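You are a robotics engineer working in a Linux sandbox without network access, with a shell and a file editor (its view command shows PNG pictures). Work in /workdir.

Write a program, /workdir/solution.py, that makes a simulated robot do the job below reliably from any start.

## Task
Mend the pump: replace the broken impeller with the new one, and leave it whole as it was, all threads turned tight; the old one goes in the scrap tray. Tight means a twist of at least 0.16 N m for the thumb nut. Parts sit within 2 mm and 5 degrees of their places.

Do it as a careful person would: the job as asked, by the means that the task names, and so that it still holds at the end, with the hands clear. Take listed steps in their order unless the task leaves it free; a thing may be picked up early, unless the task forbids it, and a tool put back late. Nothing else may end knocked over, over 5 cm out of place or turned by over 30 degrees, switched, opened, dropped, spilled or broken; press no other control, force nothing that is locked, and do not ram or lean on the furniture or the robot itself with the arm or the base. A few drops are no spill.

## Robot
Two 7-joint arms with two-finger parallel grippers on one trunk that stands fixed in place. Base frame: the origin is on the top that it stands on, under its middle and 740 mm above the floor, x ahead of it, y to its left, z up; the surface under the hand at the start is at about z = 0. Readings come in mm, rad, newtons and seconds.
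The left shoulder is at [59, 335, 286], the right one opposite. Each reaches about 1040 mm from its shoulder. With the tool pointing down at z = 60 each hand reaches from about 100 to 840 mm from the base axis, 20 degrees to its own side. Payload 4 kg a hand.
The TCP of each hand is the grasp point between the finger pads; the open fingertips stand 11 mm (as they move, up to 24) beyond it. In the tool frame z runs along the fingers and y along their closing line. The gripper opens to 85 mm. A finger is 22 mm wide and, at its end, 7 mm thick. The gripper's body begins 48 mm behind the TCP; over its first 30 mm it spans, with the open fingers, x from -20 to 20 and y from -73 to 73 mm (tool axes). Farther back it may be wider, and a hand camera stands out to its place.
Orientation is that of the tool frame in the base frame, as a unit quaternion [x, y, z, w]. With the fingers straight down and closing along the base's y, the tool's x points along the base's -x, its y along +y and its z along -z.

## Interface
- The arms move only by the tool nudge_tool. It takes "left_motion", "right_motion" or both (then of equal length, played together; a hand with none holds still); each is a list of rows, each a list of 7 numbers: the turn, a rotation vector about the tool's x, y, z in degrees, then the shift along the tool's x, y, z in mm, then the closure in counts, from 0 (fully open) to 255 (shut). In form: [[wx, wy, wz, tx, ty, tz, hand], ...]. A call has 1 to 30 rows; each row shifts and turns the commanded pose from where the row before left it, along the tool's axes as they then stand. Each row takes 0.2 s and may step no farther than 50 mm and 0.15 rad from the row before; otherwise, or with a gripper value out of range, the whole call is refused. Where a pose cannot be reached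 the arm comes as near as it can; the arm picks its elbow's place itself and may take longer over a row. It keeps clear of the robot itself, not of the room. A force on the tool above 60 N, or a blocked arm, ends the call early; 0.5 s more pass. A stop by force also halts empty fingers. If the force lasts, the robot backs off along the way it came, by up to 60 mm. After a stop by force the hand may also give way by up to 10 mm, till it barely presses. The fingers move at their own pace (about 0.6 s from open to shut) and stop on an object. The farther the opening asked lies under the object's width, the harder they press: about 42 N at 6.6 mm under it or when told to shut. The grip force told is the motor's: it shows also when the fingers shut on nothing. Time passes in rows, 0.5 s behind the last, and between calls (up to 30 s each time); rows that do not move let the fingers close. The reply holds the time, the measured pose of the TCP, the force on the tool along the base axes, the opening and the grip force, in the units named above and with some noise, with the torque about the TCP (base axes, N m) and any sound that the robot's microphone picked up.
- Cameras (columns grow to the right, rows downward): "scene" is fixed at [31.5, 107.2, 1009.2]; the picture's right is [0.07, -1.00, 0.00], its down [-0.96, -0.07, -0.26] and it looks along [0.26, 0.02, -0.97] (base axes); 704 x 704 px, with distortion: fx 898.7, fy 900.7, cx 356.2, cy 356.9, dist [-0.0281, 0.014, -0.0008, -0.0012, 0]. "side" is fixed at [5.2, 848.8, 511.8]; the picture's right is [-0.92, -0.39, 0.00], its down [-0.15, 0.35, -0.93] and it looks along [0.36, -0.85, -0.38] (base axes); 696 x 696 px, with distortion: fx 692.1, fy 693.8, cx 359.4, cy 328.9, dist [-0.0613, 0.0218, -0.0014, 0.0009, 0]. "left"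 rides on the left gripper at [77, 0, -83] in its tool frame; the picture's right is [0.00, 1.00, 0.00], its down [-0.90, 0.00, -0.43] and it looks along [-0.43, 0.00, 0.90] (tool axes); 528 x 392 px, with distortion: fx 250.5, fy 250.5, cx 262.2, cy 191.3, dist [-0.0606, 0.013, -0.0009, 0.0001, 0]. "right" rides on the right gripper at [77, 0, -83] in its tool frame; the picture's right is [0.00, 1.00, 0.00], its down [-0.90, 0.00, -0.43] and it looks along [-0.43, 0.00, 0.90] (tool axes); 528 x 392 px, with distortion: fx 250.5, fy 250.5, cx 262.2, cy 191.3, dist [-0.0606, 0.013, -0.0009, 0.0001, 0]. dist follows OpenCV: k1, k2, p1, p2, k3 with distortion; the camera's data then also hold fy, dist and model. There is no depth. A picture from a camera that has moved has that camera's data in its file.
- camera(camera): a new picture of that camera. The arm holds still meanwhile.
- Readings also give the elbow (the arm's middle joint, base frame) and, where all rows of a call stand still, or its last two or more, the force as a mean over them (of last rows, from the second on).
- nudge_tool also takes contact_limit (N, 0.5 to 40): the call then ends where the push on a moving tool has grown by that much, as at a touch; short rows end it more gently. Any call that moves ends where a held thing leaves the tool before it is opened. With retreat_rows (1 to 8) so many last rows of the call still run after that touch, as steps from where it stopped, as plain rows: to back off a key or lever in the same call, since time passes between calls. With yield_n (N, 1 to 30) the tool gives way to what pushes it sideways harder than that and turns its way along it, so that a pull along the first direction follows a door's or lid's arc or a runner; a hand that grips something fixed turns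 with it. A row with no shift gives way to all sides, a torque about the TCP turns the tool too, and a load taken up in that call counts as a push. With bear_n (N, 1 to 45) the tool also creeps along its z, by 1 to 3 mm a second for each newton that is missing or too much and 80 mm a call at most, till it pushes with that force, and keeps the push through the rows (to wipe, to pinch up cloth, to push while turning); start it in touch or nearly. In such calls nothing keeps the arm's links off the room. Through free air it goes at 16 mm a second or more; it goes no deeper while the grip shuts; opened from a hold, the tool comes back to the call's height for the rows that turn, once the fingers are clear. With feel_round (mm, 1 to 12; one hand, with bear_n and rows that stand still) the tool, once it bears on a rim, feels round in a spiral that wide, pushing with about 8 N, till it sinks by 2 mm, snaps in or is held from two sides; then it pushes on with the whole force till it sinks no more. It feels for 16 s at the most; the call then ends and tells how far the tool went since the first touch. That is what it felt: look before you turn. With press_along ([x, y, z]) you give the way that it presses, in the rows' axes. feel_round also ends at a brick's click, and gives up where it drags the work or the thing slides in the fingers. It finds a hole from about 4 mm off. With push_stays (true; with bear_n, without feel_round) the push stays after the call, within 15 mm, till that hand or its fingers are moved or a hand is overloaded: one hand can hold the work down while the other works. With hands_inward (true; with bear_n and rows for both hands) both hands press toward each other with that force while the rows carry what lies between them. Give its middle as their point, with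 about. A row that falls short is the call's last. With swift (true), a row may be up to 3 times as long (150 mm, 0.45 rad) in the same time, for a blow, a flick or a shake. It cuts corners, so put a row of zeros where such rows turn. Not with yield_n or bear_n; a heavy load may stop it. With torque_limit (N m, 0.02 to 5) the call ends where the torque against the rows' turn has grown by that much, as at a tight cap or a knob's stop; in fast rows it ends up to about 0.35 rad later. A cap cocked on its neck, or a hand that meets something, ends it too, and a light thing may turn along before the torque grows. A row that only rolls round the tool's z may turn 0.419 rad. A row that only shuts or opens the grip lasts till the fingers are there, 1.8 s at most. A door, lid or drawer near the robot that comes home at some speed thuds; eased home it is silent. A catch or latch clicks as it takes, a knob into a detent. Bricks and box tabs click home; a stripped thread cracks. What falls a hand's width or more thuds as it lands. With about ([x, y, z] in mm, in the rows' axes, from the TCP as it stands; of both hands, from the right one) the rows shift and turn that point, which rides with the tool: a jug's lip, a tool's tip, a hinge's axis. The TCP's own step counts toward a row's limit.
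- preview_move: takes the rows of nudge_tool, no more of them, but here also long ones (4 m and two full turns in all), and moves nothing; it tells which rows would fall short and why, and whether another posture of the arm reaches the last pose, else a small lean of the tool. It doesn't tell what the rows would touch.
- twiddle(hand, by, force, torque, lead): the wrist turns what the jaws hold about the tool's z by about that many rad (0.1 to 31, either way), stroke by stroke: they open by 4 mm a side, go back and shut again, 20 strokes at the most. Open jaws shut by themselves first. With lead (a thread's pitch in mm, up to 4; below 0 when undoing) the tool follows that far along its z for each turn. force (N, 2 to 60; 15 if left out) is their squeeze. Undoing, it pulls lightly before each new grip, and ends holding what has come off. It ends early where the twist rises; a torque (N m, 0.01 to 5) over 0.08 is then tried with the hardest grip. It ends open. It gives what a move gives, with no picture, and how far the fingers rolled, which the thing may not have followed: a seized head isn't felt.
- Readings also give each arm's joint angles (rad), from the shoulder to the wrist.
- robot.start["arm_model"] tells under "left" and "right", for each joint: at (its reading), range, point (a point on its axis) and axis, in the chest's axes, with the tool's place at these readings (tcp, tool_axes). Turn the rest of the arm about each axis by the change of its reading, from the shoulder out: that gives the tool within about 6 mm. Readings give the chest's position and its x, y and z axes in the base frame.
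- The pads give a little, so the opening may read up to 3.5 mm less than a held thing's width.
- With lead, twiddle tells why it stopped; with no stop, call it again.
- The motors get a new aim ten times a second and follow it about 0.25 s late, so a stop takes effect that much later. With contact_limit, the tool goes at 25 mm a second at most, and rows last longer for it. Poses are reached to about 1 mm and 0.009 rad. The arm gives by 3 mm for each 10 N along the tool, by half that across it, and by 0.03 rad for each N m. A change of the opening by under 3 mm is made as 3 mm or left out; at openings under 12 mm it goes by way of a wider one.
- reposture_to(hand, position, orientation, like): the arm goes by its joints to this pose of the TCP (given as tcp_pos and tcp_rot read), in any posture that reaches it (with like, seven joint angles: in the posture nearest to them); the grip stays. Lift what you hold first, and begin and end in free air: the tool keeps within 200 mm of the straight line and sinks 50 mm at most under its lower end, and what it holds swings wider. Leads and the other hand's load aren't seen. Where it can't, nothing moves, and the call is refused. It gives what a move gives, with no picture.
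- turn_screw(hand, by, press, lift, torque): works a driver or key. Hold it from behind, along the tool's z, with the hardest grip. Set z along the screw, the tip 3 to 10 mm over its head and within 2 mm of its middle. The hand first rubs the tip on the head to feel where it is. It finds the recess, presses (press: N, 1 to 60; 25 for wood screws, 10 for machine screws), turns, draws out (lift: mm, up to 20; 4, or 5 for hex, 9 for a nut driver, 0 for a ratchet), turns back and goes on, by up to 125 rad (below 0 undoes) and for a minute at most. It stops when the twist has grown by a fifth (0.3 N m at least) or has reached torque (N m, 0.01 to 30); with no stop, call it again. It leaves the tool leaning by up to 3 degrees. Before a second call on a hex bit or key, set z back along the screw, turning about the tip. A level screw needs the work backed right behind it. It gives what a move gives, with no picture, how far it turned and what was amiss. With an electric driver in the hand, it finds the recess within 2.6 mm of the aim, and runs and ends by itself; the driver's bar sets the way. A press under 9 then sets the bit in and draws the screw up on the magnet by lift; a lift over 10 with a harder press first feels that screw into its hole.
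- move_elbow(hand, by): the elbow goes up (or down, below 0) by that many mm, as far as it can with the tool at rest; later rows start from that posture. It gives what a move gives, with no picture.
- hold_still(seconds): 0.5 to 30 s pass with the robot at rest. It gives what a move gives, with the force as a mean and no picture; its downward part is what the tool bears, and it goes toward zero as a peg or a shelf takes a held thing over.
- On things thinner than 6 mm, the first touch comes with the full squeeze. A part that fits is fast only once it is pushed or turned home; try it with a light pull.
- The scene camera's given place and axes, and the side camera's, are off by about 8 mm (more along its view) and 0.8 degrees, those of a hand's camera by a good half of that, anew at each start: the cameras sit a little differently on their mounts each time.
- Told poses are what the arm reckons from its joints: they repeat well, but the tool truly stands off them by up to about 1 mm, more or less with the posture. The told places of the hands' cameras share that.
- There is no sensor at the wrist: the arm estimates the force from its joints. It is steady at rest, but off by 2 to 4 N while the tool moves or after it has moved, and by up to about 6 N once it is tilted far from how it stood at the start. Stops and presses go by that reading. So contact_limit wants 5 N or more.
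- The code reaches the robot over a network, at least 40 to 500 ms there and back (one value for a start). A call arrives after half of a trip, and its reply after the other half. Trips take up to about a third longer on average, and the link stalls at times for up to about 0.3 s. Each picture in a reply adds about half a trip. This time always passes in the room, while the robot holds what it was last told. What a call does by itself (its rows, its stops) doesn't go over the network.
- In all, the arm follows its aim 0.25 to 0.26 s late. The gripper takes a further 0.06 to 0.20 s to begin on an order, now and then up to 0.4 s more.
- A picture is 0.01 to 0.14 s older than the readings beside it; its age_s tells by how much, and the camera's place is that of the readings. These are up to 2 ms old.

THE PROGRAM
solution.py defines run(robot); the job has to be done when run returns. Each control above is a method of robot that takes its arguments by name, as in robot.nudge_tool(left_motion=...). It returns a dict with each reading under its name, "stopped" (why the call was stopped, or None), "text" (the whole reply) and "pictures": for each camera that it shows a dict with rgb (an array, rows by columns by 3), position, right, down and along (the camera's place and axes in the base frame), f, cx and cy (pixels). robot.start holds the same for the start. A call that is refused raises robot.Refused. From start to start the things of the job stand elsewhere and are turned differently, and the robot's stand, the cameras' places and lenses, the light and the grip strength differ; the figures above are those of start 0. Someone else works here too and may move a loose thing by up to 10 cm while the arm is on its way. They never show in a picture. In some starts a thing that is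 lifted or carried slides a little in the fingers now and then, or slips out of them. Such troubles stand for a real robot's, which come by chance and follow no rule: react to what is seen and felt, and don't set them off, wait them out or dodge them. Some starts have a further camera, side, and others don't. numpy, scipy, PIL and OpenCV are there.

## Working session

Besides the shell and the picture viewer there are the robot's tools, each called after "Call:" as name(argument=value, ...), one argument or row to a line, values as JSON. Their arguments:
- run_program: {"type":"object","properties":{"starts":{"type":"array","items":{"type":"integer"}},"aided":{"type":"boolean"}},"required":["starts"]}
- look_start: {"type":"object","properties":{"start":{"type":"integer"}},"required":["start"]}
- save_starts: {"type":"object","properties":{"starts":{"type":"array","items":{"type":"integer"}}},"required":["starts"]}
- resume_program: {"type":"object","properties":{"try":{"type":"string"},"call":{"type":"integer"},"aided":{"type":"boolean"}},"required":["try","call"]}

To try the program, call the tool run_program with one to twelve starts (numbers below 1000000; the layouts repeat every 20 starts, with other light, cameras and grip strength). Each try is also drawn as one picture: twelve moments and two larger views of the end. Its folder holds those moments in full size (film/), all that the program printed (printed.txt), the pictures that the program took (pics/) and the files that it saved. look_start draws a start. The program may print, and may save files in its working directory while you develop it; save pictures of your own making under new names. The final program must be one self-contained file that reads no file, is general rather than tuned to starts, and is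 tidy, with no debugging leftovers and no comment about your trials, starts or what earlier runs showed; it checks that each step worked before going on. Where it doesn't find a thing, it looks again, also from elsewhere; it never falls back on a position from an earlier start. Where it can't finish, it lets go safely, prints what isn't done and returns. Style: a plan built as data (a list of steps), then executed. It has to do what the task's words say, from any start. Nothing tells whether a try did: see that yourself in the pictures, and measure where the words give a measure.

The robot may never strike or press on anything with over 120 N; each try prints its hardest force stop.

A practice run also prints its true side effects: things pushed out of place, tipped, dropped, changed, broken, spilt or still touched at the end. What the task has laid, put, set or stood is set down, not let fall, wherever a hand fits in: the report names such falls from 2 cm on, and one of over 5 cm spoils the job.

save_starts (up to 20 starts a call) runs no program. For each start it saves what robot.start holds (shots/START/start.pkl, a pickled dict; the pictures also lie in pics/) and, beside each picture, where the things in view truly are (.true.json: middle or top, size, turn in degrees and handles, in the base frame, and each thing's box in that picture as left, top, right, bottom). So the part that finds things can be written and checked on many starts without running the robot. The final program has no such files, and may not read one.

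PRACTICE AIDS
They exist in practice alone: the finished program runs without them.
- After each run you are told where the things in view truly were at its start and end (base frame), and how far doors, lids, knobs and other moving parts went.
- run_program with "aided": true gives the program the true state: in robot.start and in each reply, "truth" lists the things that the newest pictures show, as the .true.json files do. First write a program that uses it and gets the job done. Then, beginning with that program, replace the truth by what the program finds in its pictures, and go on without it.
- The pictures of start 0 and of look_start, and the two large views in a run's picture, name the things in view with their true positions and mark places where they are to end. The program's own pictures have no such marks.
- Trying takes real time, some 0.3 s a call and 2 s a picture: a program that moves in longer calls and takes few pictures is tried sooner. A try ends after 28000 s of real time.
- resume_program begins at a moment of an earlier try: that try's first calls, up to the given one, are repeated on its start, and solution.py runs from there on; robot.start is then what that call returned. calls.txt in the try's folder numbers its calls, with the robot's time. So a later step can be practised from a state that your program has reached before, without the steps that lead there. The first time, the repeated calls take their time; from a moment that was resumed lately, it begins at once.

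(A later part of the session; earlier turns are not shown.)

```bash
cd /workdir; cat src/g_job.py
```

```text
# ---------------------------------------------------------------- the parts

@dataclass
class Grip:
    width: float        # of the part, where the fingers take it
    opening: float      # of the fingers round it
    tips: float         # how far the fingertips stand from the part's foot
    jaws: tuple = tuple(range(0, 180, 15))   # directions across the part in which the fingers may close
    aside: float = 0    # how far to the left of that line they stand

    @property
    def hand_yaws(self):
        return np.add.outer(self.jaws, (90, 270)).ravel()


@dataclass(eq=False)
class Part:
    name: str
    shape: Shape
    seat: tuple         # its foot's place in the pump's frame
    mouth: float        # the height of its foot from which the pump guides it
    grip: Grip          # from its top
    foot_grip: Grip     # from its foot, should it have tumbled
    key: float = 15     # it fits again after this turn
    push: float = 6     # newtons that seat it
    slack: float = 2.2  # it has gone in if it comes this near to its seat


NUTS = [Part(f'thumb nut {number}', NUT, (x, y, 113), 121, Grip(24, 33, 5), Grip(14, 28, 7.5), slack=1.2)
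        for number, (x, y, _) in enumerate(STUDS, 1)]
CLAMP_RING = Part('clamp ring', RING, (0, 0, 109), 127, Grip(41, 52, 4.8),
                  Grip(74, 85, 7, jaws=(90, 210, 330), aside=6.5), key=360)
PUMP_HOUSING = Part('housing', HOUSING, (0, 0, 66), 105, Grip(33, 44, 45),
                    Grip(75, 85, 38, jaws=(60, 90, 120)), key=360)
COIN_TRAP = Part('coin trap', TRAP, (0, 0, 66), 100, Grip(58, 68, 22, jaws=(30, 90, 150)),
                 Grip(58, 70, 20), key=360)
LOCK_CAP = Part('lock cap', CAP, (0, 0, 87), 96, Grip(16, 27, 1.3), Grip(16, 27, 5.5), push=18)
OLD_IMPELLER = Part('broken impeller', BROKEN_IMPELLER, (0, 0, 71), 96, Grip(46, 52, 6.5, jaws=(120,)),
                    Grip(46, 58, 5))
NEW_IMPELLER = Part('new impeller', IMPELLER, (0, 0, 71), 96, Grip(46, 52, 3, jaws=(0, 60, 120)),
                    Grip(46, 58, 5), key=60, slack=9)
STACK = [CLAMP_RING, PUMP_HOUSING, COIN_TRAP, LOCK_CAP]
PARTS = [*NUTS, *STACK, OLD_IMPELLER, NEW_IMPELLER]

THREAD_TURNS = 6.15         # from where a nut catches to where it bears on the ring
SNUG, FIRM = 0.25, 0.45     # N m, as the wrist reads them
CARRY = 152                 # what travels at this height clears the pump
BOARD_TOP, TRAY_FLOOR = 22, 4
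LOOKOUTS = [(400, -190, 320, 0, -20), (380, 110, 320, 0, -20), (270, -30, 320, 0, -20),
            (270, -230, 320, -90, -20), (240, 150, 320, -90, -20), (200, -90, 320, -90, -20)]
MEETING, MEETING_YAW = (400, -150, 410), 80     # where the hands meet, and the way from right to left
SECOND_TRIES = [(0, 0), (0, 0), (1.2, 0), (-1.2, 0), (0, 1.2), (0, -1.2), (2.2, 0), (-2.2, 0)]


def apart(first, second):
    """How much two poses differ, in mm or degrees."""
    return max(np.linalg.norm(first.xy - second.xy), abs(wrap(first.yaw - second.yaw)))


def upright(pose, z):
    return Pose([*pose.xy, z], yaw=pose.yaw)


def is_upright(pose):
    return pose.axes[2, 2] > np.cos(np.radians(6))


def in_reach(xy):
    return (np.abs(xy - np.array([255, -30])) < (235, 350)).all(axis=-1)


def proper_grasps(part, pose):
    """Stances that take a fallen part by its top if that is up, else by its foot: (grip, stances, merits)."""
    axis = pose.axes[:, 2]
    grip, inward = (part.grip, -1) if axis[2] > 0.7 else (part.foot_grip, 1)
    lines = [pose.axes @ rot('z', jaw)[:, 0] for jaw in grip.jaws]
    if abs(axis[2]) < 0.87:
        lines = [np.cross(axis, (0, 0, 1))]
    stances, merits = [], []
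    for line, turn, lean in product(lines, (90, 270), range(-30, 31, 5)):
        yaw = np.degrees(np.arctan2(line[1], line[0])) + turn
        side, closing, along = attitude(yaw, lean).T
        z = grip.tips + grip.width / 2 * abs(closing @ axis) - inward * 11 * abs(side @ axis)
        tips = pose([0, 0, z]) + grip.aside * np.cross(axis, line) + 4.5 * (along - (along @ axis) * axis)
        stances.append([*tips - fingertip(grip.width) * along, yaw, lean])
        merits.append(1.7 * abs(lean) - 40 * abs(closing @ axis) if inward * along @ axis > 0.22 else -np.inf)
    return grip, np.array(stances), np.array(merits)


def rough_grasps(part, pose):
    """Stances that pinch a fallen part across its middle, just to move it: (grip, stances, merits)."""
    corners, middle = np.concatenate(part.shape.solids(pose)), pose(part.shape.middle)
    z = max(middle[2] - 9, corners[:, 2].min() + 2)
    stances, widths = [], []
    for yaw, lean in product(range(0, 360, 15), range(-40, 31, 10)):
        side, closing, along = attitude(yaw, lean).T
        across = (corners - middle) @ closing
        tips = np.r_[middle[:2] + 6 * along[:2], z + 11 * abs(side[2])] + (across.min() + across.max()) / 2 * closing
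        stances.append([*tips - fingertip(np.ptp(across)) * along, yaw, lean])
        widths.append(np.ptp(across))
    widths, opening = np.array(widths), min(max(widths) + 8, 85)
    merits = np.where(widths < opening - 7, -widths, -np.inf)
    return Grip(min(*widths, opening), opening, 0), np.array(stances), merits


class Eyes:
    """Looking and getting about: knows where things are, and keeps the hand clear of them."""

    def __init__(self, robot):
        self.robot = robot
        self.left, self.right = Arm(robot, 'left'), Arm(robot, 'right')
        self.arm = self.right                                   # the one at work
        self.lens, self.mat = Lens(), None
        self.bare = np.zeros(FLOOR.shape[:2], bool)
        self.pump = self.tray = None
        self.loose = {}                                         # part: its pose, if off the pump
        self.turns = {nut: THREAD_TURNS for nut in NUTS}        # how far each nut is screwed on
        self.held = self.grip = self.hold = None                # a part, its grip, its pose in the tool frame

    # ------------------------------------------------------------ what is where

    def seat_of(self, part, z=None):
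        if z is None:
            z = part.seat[2] + PITCH * (THREAD_TURNS - max(0, self.turns.get(part, THREAD_TURNS)))
        return self.pump * Pose([*part.seat[:2], z])

    def pose_of(self, part):
        if part is self.held:
            return self.arm.tool * self.hold
        return self.loose.get(part) or self.seat_of(part)

    def on_pump(self, part):
        return np.linalg.norm(self.pose_of(part).xy - self.seat_of(part).xy) < 10

    def in_tray(self, part):
        return np.linalg.norm(self.pose_of(part).xy - self.tray.xy) < 28

    def ground(self, xy):
        """The height of what a thing that lies here rests on."""
        for pose, shape, z in ((self.pump, BOARD, BOARD_TOP), (self.tray, TRAY, TRAY_FLOOR)):
            if pose and (np.abs(pose.inverse()([*xy, 0])[:2]) < shape.pieces[0].max(axis=0)[:2]).all():
                return z
        return 0

    def room(self, less=(), more=()):
        things = [(self.pump, BOARD), (self.tray, TRAY_WALLS)]
        things += [(pose, part.shape) for part, pose in self.loose.items() if part is not self.held]
        solids = [solid for pose, shape in things if pose and pose not in less for solid in shape.solids(pose)]
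        return Room(self.bare, solids + list(more))

    def claim(self, shape, pose):
        """Take the ground under a known thing off the map of unknown clutter."""
        for piece in shape.pieces:
            self.bare |= footprint(pose(piece), grow=3) & (FLOOR[..., 0] < BACK)

    # ------------------------------------------------------------ getting about

    def travel(self, goal):
        """Go up, across and down to a stance, by way of the middle if the hand can't turn on the way."""
        arm, room = self.arm, self.room()
        if arm.wound_up:
            arm.swing([*MEETING, 120 * arm.outward, 0])
        here, goal = arm.stance, arm.unwound(goal)
        below = here[2] - self.held.shape.span(self.pose_of(self.held))[0] if self.held else 25
        up, over = (stance + UP * max(0, CARRY + below - stance[2]) for stance in (here, goal))
        middle = [290, np.clip((here[1] + goal[1]) / 2, -200, 100), max(up[2], over[2])]
        ways = [up, over], [up, np.r_[middle, here[3:]], np.r_[middle, goal[3:]], over]
        way = max(ways, key=lambda way: min(room.hand_gap(between(way)[:-1 or None], arm.width).min(initial=3), 3))
        arm.move(*way, goal)
        if np.abs(arm.stance - goal).max() > 4:
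            arm.settle(goal)

    def rate(self, stances, opening, room, margin=2):
        """How good each stance is; -inf where it is out of reach or the hand has no room."""
        gap = room.hand_gap(stances, opening)
        roll = np.abs(self.arm.wrist_roll(stances) + 14 * self.arm.outward)
        merit = np.minimum(gap, 18) - roll / 30 - 2 * np.abs(stances[:, 4])
        return np.where(self.arm.reaches(stances) & (gap > margin), merit, -np.inf)

    def look(self):
        arm = self.arm
        picture = self.robot.camera(camera=arm.side)['pictures'][arm.side]
        view = View(picture, self.lens, self.mat, [arm.tool(solid) for solid in finger_solids(arm.width)])
        if self.pump:
            self.bare |= bare_mat(view)
        return view

    def look_down(self, xy, z=225, yaw=-90):
        """A view from over a place, or from as near to that as the hand has room."""
        wish = np.array([*xy, z, yaw, 0])
        changes = product((0, -50), [0], range(0, 161, 40), range(-180, 180, 30), [0])
        stances = self.arm.unwound(wish + sorted(changes, key=lambda change: np.abs(change).sum()))
        fine = self.arm.reaches(stances) & (self.room().hand_gap(stances, self.arm.width) > 15)
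        self.travel(stances[fine][0] if fine.any() else LOOKOUTS[2])
        return self.look()

    def looks_around(self, xy):
        """Views from ever farther from a place."""
        yield self.look_down(xy, 225, self.arm.stance[3])
        yield self.look_down(xy, 260, self.arm.stance[3] + 120)
        for stance in sorted(LOOKOUTS, key=lambda stance: np.linalg.norm(stance[:2] - xy)):
            self.travel(stance)
            yield self.look()

    def past_hand(self, view):
        return view.behind(self.held.shape.solids(self.pose_of(self.held))) if self.held else view

    # ------------------------------------------------------------ finding things

    def survey(self):
        """Find the pump, measure the camera against it, and then find the tray and the new impeller."""
        self.pump, views, boards = None, [], []
        for stance in LOOKOUTS:
            self.travel(stance)
            views.append(self.look())
            self.mat = np.median([view.mat for view in views], axis=0)
            self.bare |= bare_mat(views[-1])
            boards += [fit([BOARD], found.pose, views[-1:], (30, 30, 15, 1, 1, 10))
                       for found in search(BOARD, views[-1], 0, in_reach)[:2]]
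            if len(views) >= 3 and any(found.support > 0.6 and found.count > 100 for found in boards):
                break
        else:
            raise Trouble('the pump is not to be seen')
        pump = upright(max(boards, key=lambda found: found.count * found.support).pose, 0)
        views = self.calibrate(pump, views)
        self.bare = np.any([bare_mat(view) for view in views], axis=0)
        self.claim(BOARD, self.pump)
        self.tray = self.seek('the tray', TRAY, self.pump.xy, views)
        self.loose[NEW_IMPELLER] = self.seek('the new impeller', IMPELLER, self.pump.xy, views)

    def calibrate(self, pump, far):
        near = [self.look_down(pump.xy + (0, aside), z, yaw)
                for aside, z, yaw in ((40, 220, -10), (-40, 250, -70), (40, 235, -130), (-30, 220, -190))]
        give, lens_give = (30, 30, 0, 0, 0, 10), (5, 5, 10, 0.5, 0.5, 0.5, 0.6)
        pump = match_outline(BOARD, pump, near[0], 40, range(-6, 7, 3))[1]
        pump = fit([BOARD], pump, near, give, (16, 10, 6), lens_give).pose
        pump = max((pump, pump.nudged(turn=(0, 0, 180))),
                   key=lambda pose: sum(match_outline(THREE_NUTS, pose, view, 12, [0])[0] for view in near))
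        pump = fit([BOARD, THREE_NUTS], pump, near, give, (12, 8, 5, 3), lens_give).pose
        pump = fit([BOARD, THREE_NUTS], pump, near + far, give, (6, 4, 3, 2, 2), lens_give).pose
        if min(fit([BOARD, THREE_NUTS], pump, [view], (0.5,) * 3 + (0,) * 3, (2,)).support for view in near) < 0.6:
            self.lens.adjust(np.zeros(7))
            raise Trouble('the views of the pump do not agree')
        self.pump = pump
        return far + near

    def seek(self, name, shape, near, views=(), taken=()):
        """Search for a thing in these views and then in new ones, starting near a place."""
        def candidates(view):
            for z in (0,) if shape in (BOARD, TRAY) else (0, BOARD_TOP, TRAY_FLOOR):
                def allowed(xy):
                    return (in_reach(xy) and (shape in (BOARD, TRAY) or self.ground(xy) == z)
                            and all(np.linalg.norm(xy - other) > 15 for other in taken))
                yield from (found for found in search(shape, view, z, allowed)
                            if found.support > 0.6 and allowed(found.pose.xy))

        for batch in chain([views], ([self.past_hand(view)] for view in self.looks_around(near))):
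            found = [found for view in batch for found in candidates(view)]
            if found:
                pose = max(found, key=lambda found: found.count * found.support ** 2).pose
                self.claim(shape, pose)
                return pose
        raise Trouble(f'{name} is not to be seen')

    def likely_places(self, part, alike):
        """Where the middle of a lost part may be: where it was lost, or else where views suggest."""
        yield (self.seat_of(part) if self.on_pump(part) else self.loose[part])(part.shape.middle)
        floor = FLOOR[::2, ::2][in_reach(FLOOR[::2, ::2, :2])]
        last, views = self.loose[part].xy, []
        odds = np.exp(-np.linalg.norm(floor[:, :2] - last, axis=1) / 400) * (1 + self.bare[cell_of(floor)]) / 2
        for view in self.looks_around(last):
            views.append(view.behind(alike))
            vote, place = likeliest_place(part.shape, views, floor, odds)
            if vote > 0.04:
                yield place
                odds[np.linalg.norm(floor[:, :2] - place[:2], axis=1) < 30] = 0

    def locate(self, part):
        """The pose of a part that may lie any way up, from three close views."""
        things = [(other.shape, self.pose_of(other)) for other in PARTS if other is not part] + [(TRAY, self.tray)]
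        alike = [solid for shape, pose in things if shape.colour == part.shape.colour for solid in shape.solids(pose)]
        for place in self.likely_places(part, alike):
            views = [self.look_down(place[:2], place[2] + 95, yaw).behind(alike) for yaw in (-30, -130, -230)]
            found = fit_any_way(part.shape, place, views)
            if found.support > 0.55 and found.count > 60:
                return found.pose
        raise Trouble(f'the {part.name} is not to be seen')

    def sight_pump(self, view):
        """Measure the pump in this view, or else find it again. Tells whether it was where expected."""
        found = fit([BOARD], upright(self.pump, 0), [self.past_hand(view)], (2, 2, 0.4, 0, 0, 1.5), (6, 3, 2, 2))
        if found.support > 0.6 and found.count > 60:
            self.pump = upright(found.pose, 0)
            return True
        pump = self.seek('the pump', BOARD, self.pump.xy, [self.past_hand(view)])
        self.pump = BOARD.least_turned(pump, self.pump.yaw)
        return False

    def sight(self, part, view):
        """Measure a part in this view, or else find it again. Tells whether it was where expected."""
        if part not in self.loose:
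            return self.sight_pump(view)
        before = self.loose[part]
        found = settle_on(part.shape, before, view, 14)
        if found and found.support > 0.55:
            self.loose[part] = found.pose
            return True
        others = [pose.xy for other, pose in self.loose.items() if other is not part]
        pose = self.seek(f'the {part.name}', part.shape, before.xy, [view], others)
        self.loose[part] = part.shape.least_turned(pose, before.yaw)
        return False

    def sight_tray(self, view):
        view = self.past_hand(view)
        found = settle_on(TRAY, self.tray, view, 10)
        there = found and found.support > 0.5 and found.count > 40
        self.tray = found.pose if there else self.seek('the tray', TRAY, self.tray.xy, [view])
        return there

    def pump_lifted(self, part, view):
        """Whether the pump has come up with a part that is being drawn off it."""
        fits = [fit([BOARD], self.pump.nudged((0, 0, rise)), [self.past_hand(view)], (3, 3, 5, 2, 2, 2), (8, 4, 2))
                for rise in (0, 8, 16)]
        return max(fits, key=lambda found: found.count).pose([*part.seat[:2], 0])[2] > 5

    def housing_lifted(self, view):
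        """Whether the housing has come up with the clamp ring."""
        pose = self.pose_of(CLAMP_RING).nudged(np.subtract(PUMP_HOUSING.seat, CLAMP_RING.seat))
        return fit([HOUSING_MOUTH], pose, [view], (1, 1, 2, 0, 0, 0), (4, 2, 2)).support > 0.3

    def above_seat(self, part, view, heights=(0,)):
        """How far above its seat the view shows a part on the pump; None if it is not seen there."""
        if not self.sight_pump(view):
            return None
        seat = self.seat_of(part, part.seat[2])
        found = max((fit([part.shape], seat.nudged((0, 0, height)), [view], (0.5, 0.5, 2, 0, 0, 0), (4, 2, 2))
                     for height in heights), key=lambda found: found.count)
        there = found.support > 0.3 and np.linalg.norm(found.pose.xy - seat.xy) < 2
        return found.pose.pos[2] - part.seat[2] if there else None
```

```bash
cd /workdir; cat src/h_hands.py
```

```text
class Job(Eyes):
    """The steps of the repair. Each can be tried again from wherever it was left."""

    def get_ready(self):
        middle = np.r_[self.right.shoulder[:2] + (320, 100), 410, self.right.stance[3:]]
        for arm, goal in ((self.left, self.left.rest), (self.right, middle)):
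            arm.move(arm.stance + (goal - arm.stance) * (0.15, 0.15, 0.6, 0, 0), goal, climb=25)
        self.right.swing([*MEETING, -90, 0])

    # ------------------------------------------------------------ taking hold

    def grasps(self, part, pose, yaws, lean=0):
        """Stances that hold a part which stands at this pose."""
        yaws = np.asarray(yaws, float)
        leans = np.full(len(yaws), float(lean))
        tips = pose([0, 0, part.grip.tips + 11 * abs(np.sin(np.radians(lean)))])
        return self.arm.unwound(np.c_[tips - fingertip(part.grip.width) * attitude(yaws, leans)[..., 2], yaws, leans])

    def best_grasp(self, part, for_seat=False):
        """The best way to take a part; with for_seat, one in which it can also be put in its place."""
        pose = self.pose_of(part)
        if not is_upright(pose):
            raise Trouble(f'the {part.name} has fallen over')
        yaws = pose.yaw + part.grip.hand_yaws
        room = self.room(less=[pose, self.pump] if self.on_pump(part) else [pose])
        slants = [(0, 0)]
        if not (self.on_pump(part) or for_seat):
            slants = product((0, -15, 15), range(-30, 31, 5))
        options = [(skew, self.grasps(part, pose, yaws + skew, lean)) for skew, lean in slants]
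        stances = np.concatenate([stances for _, stances in options])
        merit = np.concatenate([self.rate(stances, part.grip.opening, room) - abs(skew) for skew, stances in options])
        if for_seat:
            seat, room = self.seat_of(part), self.room(less=[self.pump])
            merit += [self.rate(self.grasps(part, seat, yaw + seat.yaw - pose.yaw + np.arange(0, 360, part.key)),
                                part.grip.opening, room).max() for yaw in yaws]
        return stances[merit.argmax()] if np.isfinite(merit).any() else None

    def reach_for(self, part, choose):
        """Bring the open fingers round a part, in the grasp that choose gives, looking twice on the way."""
        arm = self.arm
        for _ in range(5):
            grasp, planned = choose(), self.pose_of(part)
            if grasp is None:
                return False
            on_part, above = planned.inverse() * tool_of(grasp), part.shape.span(Pose())[1] - part.grip.tips
            if abs(arm.width - part.grip.opening) > 3:
                self.travel(arm.stance + UP * max(0, CARRY + 25 - arm.stance[2]))
                arm.open(part.grip.opening)
            self.travel(grasp + UP * 95)
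            for rise in (above + 10, None):
                if not self.sight(part, self.look()) or apart(planned, self.pose_of(part)) > 6:
                    break
                grasp = arm.unwound(stance_of(self.pose_of(part) * on_part))
                if rise:
                    arm.move(grasp + UP * (rise + 35))
                    arm.lower(grasp + UP * rise, push=8, climb=5)
            else:
                arm.settle(grasp + UP * (above + 4))
                if arm.lower(grasp) > 3.5:
                    raise Trouble(f'the fingers do not go round the {part.name}')
                return True
        raise Trouble(f'the {part.name} does not stay put')

    def take_hold(self, part, grip):
        """Note how the part that the fingers are shut on sits in them."""
        if abs(self.arm.width - grip.width) > 4:
            raise Trouble(f'the fingers have not got the {part.name}')
        pose = self.pose_of(part)
        found = fit([part.shape], pose, [self.look()], (2, 2, 0.2, 0, 0, 0.7 * bool(part.shape.period)))
        self.held, self.grip = part, grip
        self.hold = self.arm.tool.inverse() * (found.pose if found.support > 0.4 else pose)

    def check_hold(self, view):
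        """See how far the held part has slid in the fingers; tells the height of its foot."""
        shape, pose = self.held.shape, self.pose_of(self.held)
        give = (0, 0, 2, 0, 0, 0.5 * bool(shape.period))
        found = max((fit([shape], pose.nudged((0, 0, -slide)), [view], give, (3, 2))
                     for slide in (0, 3, 6, 9, -3)), key=lambda found: found.count)
        if found.support > 0.4 and abs(found.pose.pos[2] - pose.pos[2]) > 2.3:
            self.hold = self.arm.tool.inverse() * found.pose
        return self.pose_of(self.held).pos[2]

    def pick(self, part, for_seat=False):
        """Take a part and lift it clear; False if there is no such grasp."""
        if not self.reach_for(part, lambda: self.best_grasp(part, for_seat)):
            return False
        if part is LOCK_CAP and part not in self.loose:     # held still, it would snap home again
            self.arm.snatch()
            self.loose[part] = self.seat_of(part).nudged((0, 0, 6.5))
        else:
            self.arm.shut()
        self.take_hold(part, part.grip)
        self.lift()
        return True

    def lift(self):
        """Raise the held part clear of the pump or the ground; if it sticks on the pump, leave it there."""
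        arm, part = self.arm, self.held
        pose, start = self.pose_of(part), arm.stance
        self.loose[part] = pose
        if not self.on_pump(part):
            return arm.move(start + UP * 5, climb=4)
        arm.move(start + UP * max(0, part.mouth + 12 - pose.pos[2]), climb=4)
        view = self.look()
        if self.pump_lifted(part, view) or part is CLAMP_RING and self.housing_lifted(view):
            arm.lower(start - UP * 10, push=12)
            del self.loose[part]
            self.let_go()
            raise Trouble(f'the {part.name} sticks on the pump')

    # ------------------------------------------------------------ setting down

    def holding_at(self, pose):
        """The stance that brings the held part to this pose."""
        return self.arm.unwound(stance_of(pose * self.hold.inverse()))

    def free_place(self):
        """A pose on the bare mat, near the pump, with room for the held part as it hangs and for the hand."""
        part, opening = self.held, self.grip.opening
        hanging = Pose(axes=self.pose_of(part).axes)
        hanging.pos[2] = max(0, -part.shape.span(hanging)[0])
        kept = [pose(cylinder(60, 0, 20)) for other, pose in self.loose.items()
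                if other is NEW_IMPELLER and other is not part]
        room = self.room(more=kept + TRAY.solids(self.tray))
        places = FLOOR[::4, ::4].reshape(-1, 3)
        places = places[(places[:, 0] > 110) & (places[:, 0] < BACK - 30) & (np.abs(places[:, 1] + 40) < 290)]
        for arm, clear in ((self.right, 280), (self.left, 210)):
            places = places[np.linalg.norm((places - arm.shoulder)[:, :2], axis=1) > clear]
        options = []
        for yaw in range(0, 360, 30):
            pose = Pose(yaw=yaw) * hanging
            now = self.holding_at(pose)
            if is_upright(pose):
                later = min(self.grasps(part, pose, part.grip.hand_yaws + pose.yaw),
                            key=lambda grasp: abs(wrap(grasp[3] - now[3])))
            else:
                _, stances, merit = proper_grasps(part, pose)
                later = stances[np.argmax(merit - stances[:, 4])]
            now, later = (self.arm.unwound(grasp + np.pad(places, ((0, 0), (0, 2)))) for grasp in (now, later))
            gap = room.solids_gap(part.shape.solids(pose), places)
            merit = (np.where(gap > 8, np.minimum(gap, 22), -np.inf)
                     + (self.rate(now, opening, room) + self.rate(later, opening, room)) / 2
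                     - np.linalg.norm(places - self.pump.pos, axis=1) / 15
                     - np.abs(now[:, 3] - self.arm.stance[3]) / 60)
            options.append((merit.max(), pose.nudged(places[merit.argmax()])))
        merit, pose = max(options, key=lambda option: option[0])
        if not np.isfinite(merit):
            raise Trouble(f'there is no room for the {part.name}')
        return pose

    def set_down(self, pose):
        """Stand the held part at a pose, by touch, and see that it stands there."""
        arm, part = self.arm, self.held
        self.travel(self.holding_at(pose) + UP * 65)
        self.check_hold(self.look())
        arm.lower(self.holding_at(pose) + UP * 12, push=8, climb=5)
        arm.lower(self.holding_at(pose) - UP * 5)
        if self.check_hold(self.look()) > pose.pos[2] + 10:
            self.bare &= ~footprint(pose(part.shape.pieces[0]), grow=6)
            raise Trouble(f'something is under the {part.name}')
        self.loose[part] = upright(self.pose_of(part), self.ground(pose.xy))
        self.let_go()
        arm.move(arm.stance + UP * 50)
        if not self.sight(part, self.look()):
            raise Trouble(f'the {part.name} did not stay where it was set down')

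    def let_go(self):
        """Open the fingers and raise them clear of the part."""
        top = self.held.shape.span(self.pose_of(self.held))[1]
        self.held = None
        self.arm.open(self.grip.opening)
        self.arm.move(self.arm.stance + UP * (top + fingertip(self.grip.width) + 8 - self.arm.stance[2]), climb=6)

    # ------------------------------------------------------------ putting in place

    def fetch(self, part):
        """Take a part so that it can go on the pump; if it lies badly for that, move it first."""
        for _ in range(2):
            if self.pick(part, for_seat=True):
                return
            if not self.pick(part):
                break
            self.set_down(self.free_place())
        raise Trouble(f'the hand cannot get at the {part.name}')

    def line_up(self, part, turn):
        """Hold the part just above its place, measuring both afresh on the way."""
        for _ in range(4):
            for z in (CARRY, part.mouth + 10):
                goal = self.holding_at(self.seat_of(part, z).nudged(turn=(0, 0, turn)))
                if z == CARRY:
                    self.travel(goal)
                else:
                    self.arm.lower(goal, push=8, climb=5)
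                view = self.look()
                self.check_hold(view)
                if not self.sight_pump(view):
                    break
            else:
                return
        raise Trouble('the pump does not stay put')

    def guide_in(self, part, depth, turn):
        """Bring the held part down its place until its foot rests at this height."""
        arm = self.arm
        for aside in SECOND_TRIES:
            self.line_up(part, turn)
            shift = np.r_[arm.tool.axes[:2, :2] @ aside, 0]
            above, below = (self.holding_at(self.seat_of(part, z).nudged(shift, (0, 0, turn)))
                            for z in (part.mouth + 4, depth - 2 - part.push / 2))
            arm.settle(above)
            arm.lower(below, part.push)
            if -2.5 < self.check_hold(self.look()) - depth < part.slack:
                del self.loose[part]
                return
            self.lift()
        raise Trouble(f'the {part.name} does not go in')

    def check_seat(self, part):
        for view in islice(self.looks_around(self.pump.xy), 3):
            height = self.above_seat(part, view)
            if height is not None and abs(height) < 3.5:
                return
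        self.loose[part] = self.seat_of(part)
        raise Trouble(f'the {part.name} is not seen in its place')

    def check_spout(self):
        view = self.look_down(self.pump.xy, yaw=self.pump.yaw + 180)
        found = self.sight_pump(view) and settle_on(HOUSING, self.seat_of(PUMP_HOUSING), view, 4)
        if not found:
            raise Trouble('the spout is not to be seen')
        if abs(wrap(found.pose.yaw - self.pump.yaw)) > 3:
            self.loose[PUMP_HOUSING] = found.pose
            raise Trouble('the spout does not point as it did')

    def take_off(self, part):
        if part not in self.loose:
            self.check_seat(part)
        if not self.pick(part):
            raise Trouble(f'the hand cannot get at the {part.name}')
        self.set_down(self.free_place())

    def scrap(self, part):
        if not self.pick(part):
            if self.in_tray(part):
                return
            raise Trouble(f'the hand cannot get at the {part.name}')
        for _ in range(4):
            poses = [Pose([*self.tray.xy, TRAY_FLOOR], yaw=yaw) for yaw in range(0, 360, 15)]
            stances = np.array([self.holding_at(pose) for pose in poses])
            askew = np.abs(wrap(stances[:, 3] - self.tray.yaw, 180))    # the fingers open along the tray
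            merit = self.rate(stances, part.grip.opening, self.room(less=[self.tray])) - np.maximum(askew - 30, 0)
            if not np.isfinite(merit).any():
                raise Trouble('the hand cannot get at the tray')
            pose = poses[merit.argmax()]
            self.travel(self.holding_at(pose) + UP * 100)
            if self.sight_tray(self.look()) and np.linalg.norm(self.tray.xy - pose.xy) < 5:
                return self.set_down(pose)
        raise Trouble('the tray does not stay put')

    def put_on(self, part):
        if part in self.loose:
            self.fetch(part)
            turns = np.arange(0, 360, part.key)
            stances = np.array([self.holding_at(self.seat_of(part).nudged(turn=(0, 0, turn))) for turn in turns])
            merit = self.rate(stances, part.grip.opening, self.room(less=[self.pump]))
            merit -= np.abs(stances[:, 3] - self.arm.stance[3]) / 60
            self.guide_in(part, part.seat[2], turns[merit.argmax()])
            self.let_go()
        self.check_seat(part)
        if part is PUMP_HOUSING:
            self.check_spout()

    # ------------------------------------------------------------ the thumb nuts

    def stroke_range(self, nut):
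        """The least and the greatest yaw between which the hand has room to turn on a nut."""
        stances = self.grasps(nut, self.seat_of(nut), np.arange(0, 360, 3))
        stances = stances[np.argsort(stances[:, 3])]
        gaps = self.room(less=[self.pump]).hand_gap(stances, nut.grip.opening)
        for margin in (5, 1, -3):
            runs, count = ndimage.label(self.arm.reaches(stances) & (gaps > margin))
            yaws = max((stances[runs == run, 3] for run in range(1, count + 1)), key=len, default=[])
            if len(yaws) > 10:
                spare = max(0, yaws[-1] - yaws[0] - 200) / 2
                return yaws[0] + spare, yaws[-1] - spare
        raise Trouble(f'the hand has no room to turn {nut.name}')

    def nut_grasp(self, nut, end):
        """The stance round a nut on its stud, at one end of the hand's range."""
        return self.grasps(nut, self.seat_of(nut), [self.stroke_range(nut)[end]])[0]

    def reach_for_nut(self, nut, end):
        self.reach_for(nut, lambda: self.nut_grasp(nut, end))

    def centre_on(self, nut):
        """Follow a nut with the open fingers: many strokes make the pump creep."""
        if not self.sight_pump(self.look()):
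            raise Trouble('the pump has moved')
        self.arm.settle(self.grasps(nut, self.seat_of(nut), [self.arm.stance[3]])[0])

    def run_nut(self, nut, turns):
        """Turn a nut on by so many turns (below 0: off), or till it is firm. Ends holding it."""
        arm = self.arm
        low, high = self.stroke_range(nut)
        strokes = int(abs(360 * turns) / (high - low)) + 1
        angle = 360 * turns / strokes
        for stroke in range(1, strokes + 1):
            arm.shut()
            if abs(arm.width - nut.grip.width) > 4:
                raise Trouble(f'the fingers have not got {nut.name}')
            before = arm.stance[3]
            press = 1.2 if turns > 0 and self.turns[nut] < 1 else 0
            arm.roll(angle, PITCH, press, torque_limit=FIRM if turns > 0 else 2 * FIRM)
            self.turns[nut] += (before - arm.stance[3]) / 360
            if arm.stopped and turns < 0:
                raise Trouble(f'{nut.name} does not turn')
            if arm.stopped or stroke == strokes:
                return
            arm.open(nut.grip.opening)
            arm.roll(-angle, press=-press)
            if stroke % 7 == 0:
                self.centre_on(nut)

    def unscrew(self, nut):
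        if nut in self.loose:
            return self.take_off(nut)
        self.reach_for_nut(nut, end=0)
        self.run_nut(nut, -max(self.turns[nut] + 0.4, 1))
        self.turns[nut] = 0
        self.take_hold(nut, nut.grip)
        self.lift()
        self.set_down(self.free_place())

    def screw_on(self, nut):
        if nut in self.loose:
            self.turns[nut] = 0
            self.fetch(nut)
            turn = self.stroke_range(nut)[1] - self.holding_at(self.seat_of(nut))[3]
            self.guide_in(nut, self.seat_of(nut).pos[2], turn)
            self.held = None
        else:
            self.reach_for_nut(nut, end=1)
        self.run_nut(nut, max(THREAD_TURNS - 0.25 - self.turns[nut], 0.1))
        self.arm.open(nut.grip.opening)
        height = self.above_seat(nut, self.look(), heights=(0, 3, 6))
        if height is None:
            self.check_seat(nut)
        elif height > 3:
            self.turns[nut] = max(0, THREAD_TURNS - height / PITCH)
            raise Trouble(f'{nut.name} has not run down')

    def tighten(self, nut):
        """Turn a nut till the wrist feels it snug, then on with the hardest grip till it is firm."""
        self.reach_for_nut(nut, end=1)
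        low, high = self.stroke_range(nut)
        span = min(high - low, 85)
        for _ in range(int(1300 / span)):
            snug = self.arm.twiddle(span, SNUG)
            self.arm.move(self.nut_grasp(nut, end=1))
            if snug:
                self.run_nut(nut, 0.3)
                self.turns[nut] = THREAD_TURNS
                return self.arm.open(nut.grip.opening)
        raise Trouble(f'{nut.name} does not get tight')

    # ------------------------------------------------------------ ending

    def check_scrap(self, part):
        self.sight_tray(self.look_down(self.tray.xy))
        self.sight(part, self.look())
        if not self.in_tray(part):
            self.scrap(part)

    def stand_clear(self):
        self.travel(LOOKOUTS[2])

    # ------------------------------------------------------------ after trouble

    def recover(self, part=None):
        """Get the hands free, and the part of the step that failed into its seat or onto its foot."""
        self.free_hands()
        if part in self.loose:
            self.stand_up(part)

    def free_hands(self):
        """Put down what is held, or note where it was lost; leave the right hand at work, open and lifted."""
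        arm, part = self.arm, self.held
        if part and not arm.gripping:
            self.loose[part] = upright(self.pose_of(part), self.ground(self.pose_of(part).xy))
            self.held = None
        if arm.closure == SHUT and not self.held:
            arm.open(min(max(arm.width + 8, 30), 85))
        if abs(arm.stance[4]) > 45:
            arm.move(np.r_[arm.stance[:4], 0])
            arm.swing([*MEETING, 120 * arm.outward, 0])
        if self.held:
            self.lift()
            pose = self.free_place()
            self.travel(self.holding_at(pose) + UP * 45)
            arm.lower(self.holding_at(pose) - UP * 5, climb=3)
            self.loose[part] = self.pose_of(part)
            self.let_go()
        arm.move(arm.stance + UP * max(0, CARRY + 25 - arm.stance[2]), climb=8)
        if arm is self.left:
            arm.swing(arm.rest)
            self.arm = self.right
        self.right.swing([*MEETING, -90, 0])

    def give_up(self):
        """Put down right here whatever the hand still holds."""
        if self.held and self.arm.gripping:
            self.arm.lower(self.arm.stance - UP * self.arm.stance[2], climb=4)
            self.let_go()
        self.free_hands()

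    def stand_up(self, part):
        """Find a part and handle it till it stands upright, on the ground or in its seat."""
        for _ in range(4):
            before = self.loose[part]
            pose = self.loose[part] = self.locate(part)
            if is_upright(pose):
                if abs(pose.pos[2] - self.ground(pose.xy)) < 2.5:
                    yaw = before.yaw + 45 * (part is OLD_IMPELLER)      # try other vanes than the last time
                    self.loose[part] = part.shape.least_turned(upright(pose, self.ground(pose.xy)), yaw)
                    return
                if self.sight_pump(self.look()) and self.in_seat(part, pose):
                    del self.loose[part]
                    return
            self.gather(part)
            if self.grip is part.foot_grip and abs(self.hold.axes[1, 2]) < 0.11:
                self.hand_over()
            self.free_hands()
        raise Trouble(f'the {part.name} does not come to stand')

    def in_seat(self, part, pose):
        seat = self.seat_of(part)
        turned = part.shape.period and abs(wrap(pose.yaw - seat.yaw, part.shape.period))
        return np.linalg.norm(pose.pos - seat.pos) < 3 and turned < 2.5

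    def gather(self, part):
        """Take a part as it lies: properly if the hand has room for that, else anyhow."""
        arm, pose = self.arm, self.loose[part]
        others = [solid for other in PARTS if other is not part for solid in other.shape.solids(self.pose_of(other))]
        room = self.room(less=[pose, self.pump], more=BARE_PUMP.solids(self.pump) + others)
        for grasps in (proper_grasps, rough_grasps):
            grip, stances, merit = grasps(part, pose)
            stances = arm.unwound(stances)
            merit += self.rate(stances, grip.opening, room, margin=-3)
            if np.isfinite(merit).any():
                break
        else:
            raise Trouble(f'the hand cannot get at the {part.name}')
        grasp = stances[merit.argmax()]
        above = grasp + UP * (part.shape.span(pose)[1] + fingertip(grip.width) + 10 - grasp[2])
        arm.open(grip.opening)
        self.travel(above + UP * 30)
        arm.settle(above)
        arm.lower(grasp)
        arm.shut()
        if grasps is rough_grasps:
            grip.width = arm.width
        self.take_hold(part, grip)
        self.lift()

    def hand_over(self):
        """Pass a part that the right hand has by its foot over to the left hand."""
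        part, left, right = self.held, self.left, self.right
        side, _, along = self.hold.axes[:, 2]
        slant = np.degrees(np.arctan2(side, along))
        yaw, lean = (MEETING_YAW - 180, slant - 90) if slant > -30 else (MEETING_YAW - 360, slant + 90)
        right.swing([*MEETING, yaw, 0])
        self.check_hold(self.look())
        right.move(np.r_[MEETING, yaw, lean])
        pose = self.pose_of(part)
        axis = pose.axes[:, 2]
        tips = max(part.grip.tips, part.foot_grip.tips + 2)
        grasp = np.r_[pose([0, 0, tips + fingertip(part.grip.width)]),
                      np.degrees([np.arctan2(axis[1], axis[0]) + np.pi, np.arccos(axis[2])])]
        ready, near = (grasp + gap * np.r_[axis, 0, 0] for gap in (70, 22))
        left.open(min(part.grip.width + 14, 85))
        try:
            left.move(np.r_[ready[:3] + 60 * axis, 230, 0], ready)
            left.settle(near)
            left.move(grasp, contact_limit=8)
            left.shut()
        except Trouble:
            left.open(part.grip.opening)
            left.draw_back()
            raise
        right.open(self.grip.opening)
        self.arm, self.grip, self.hold = left, part.grip, left.tool.inverse() * pose
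        right.draw_back()
```

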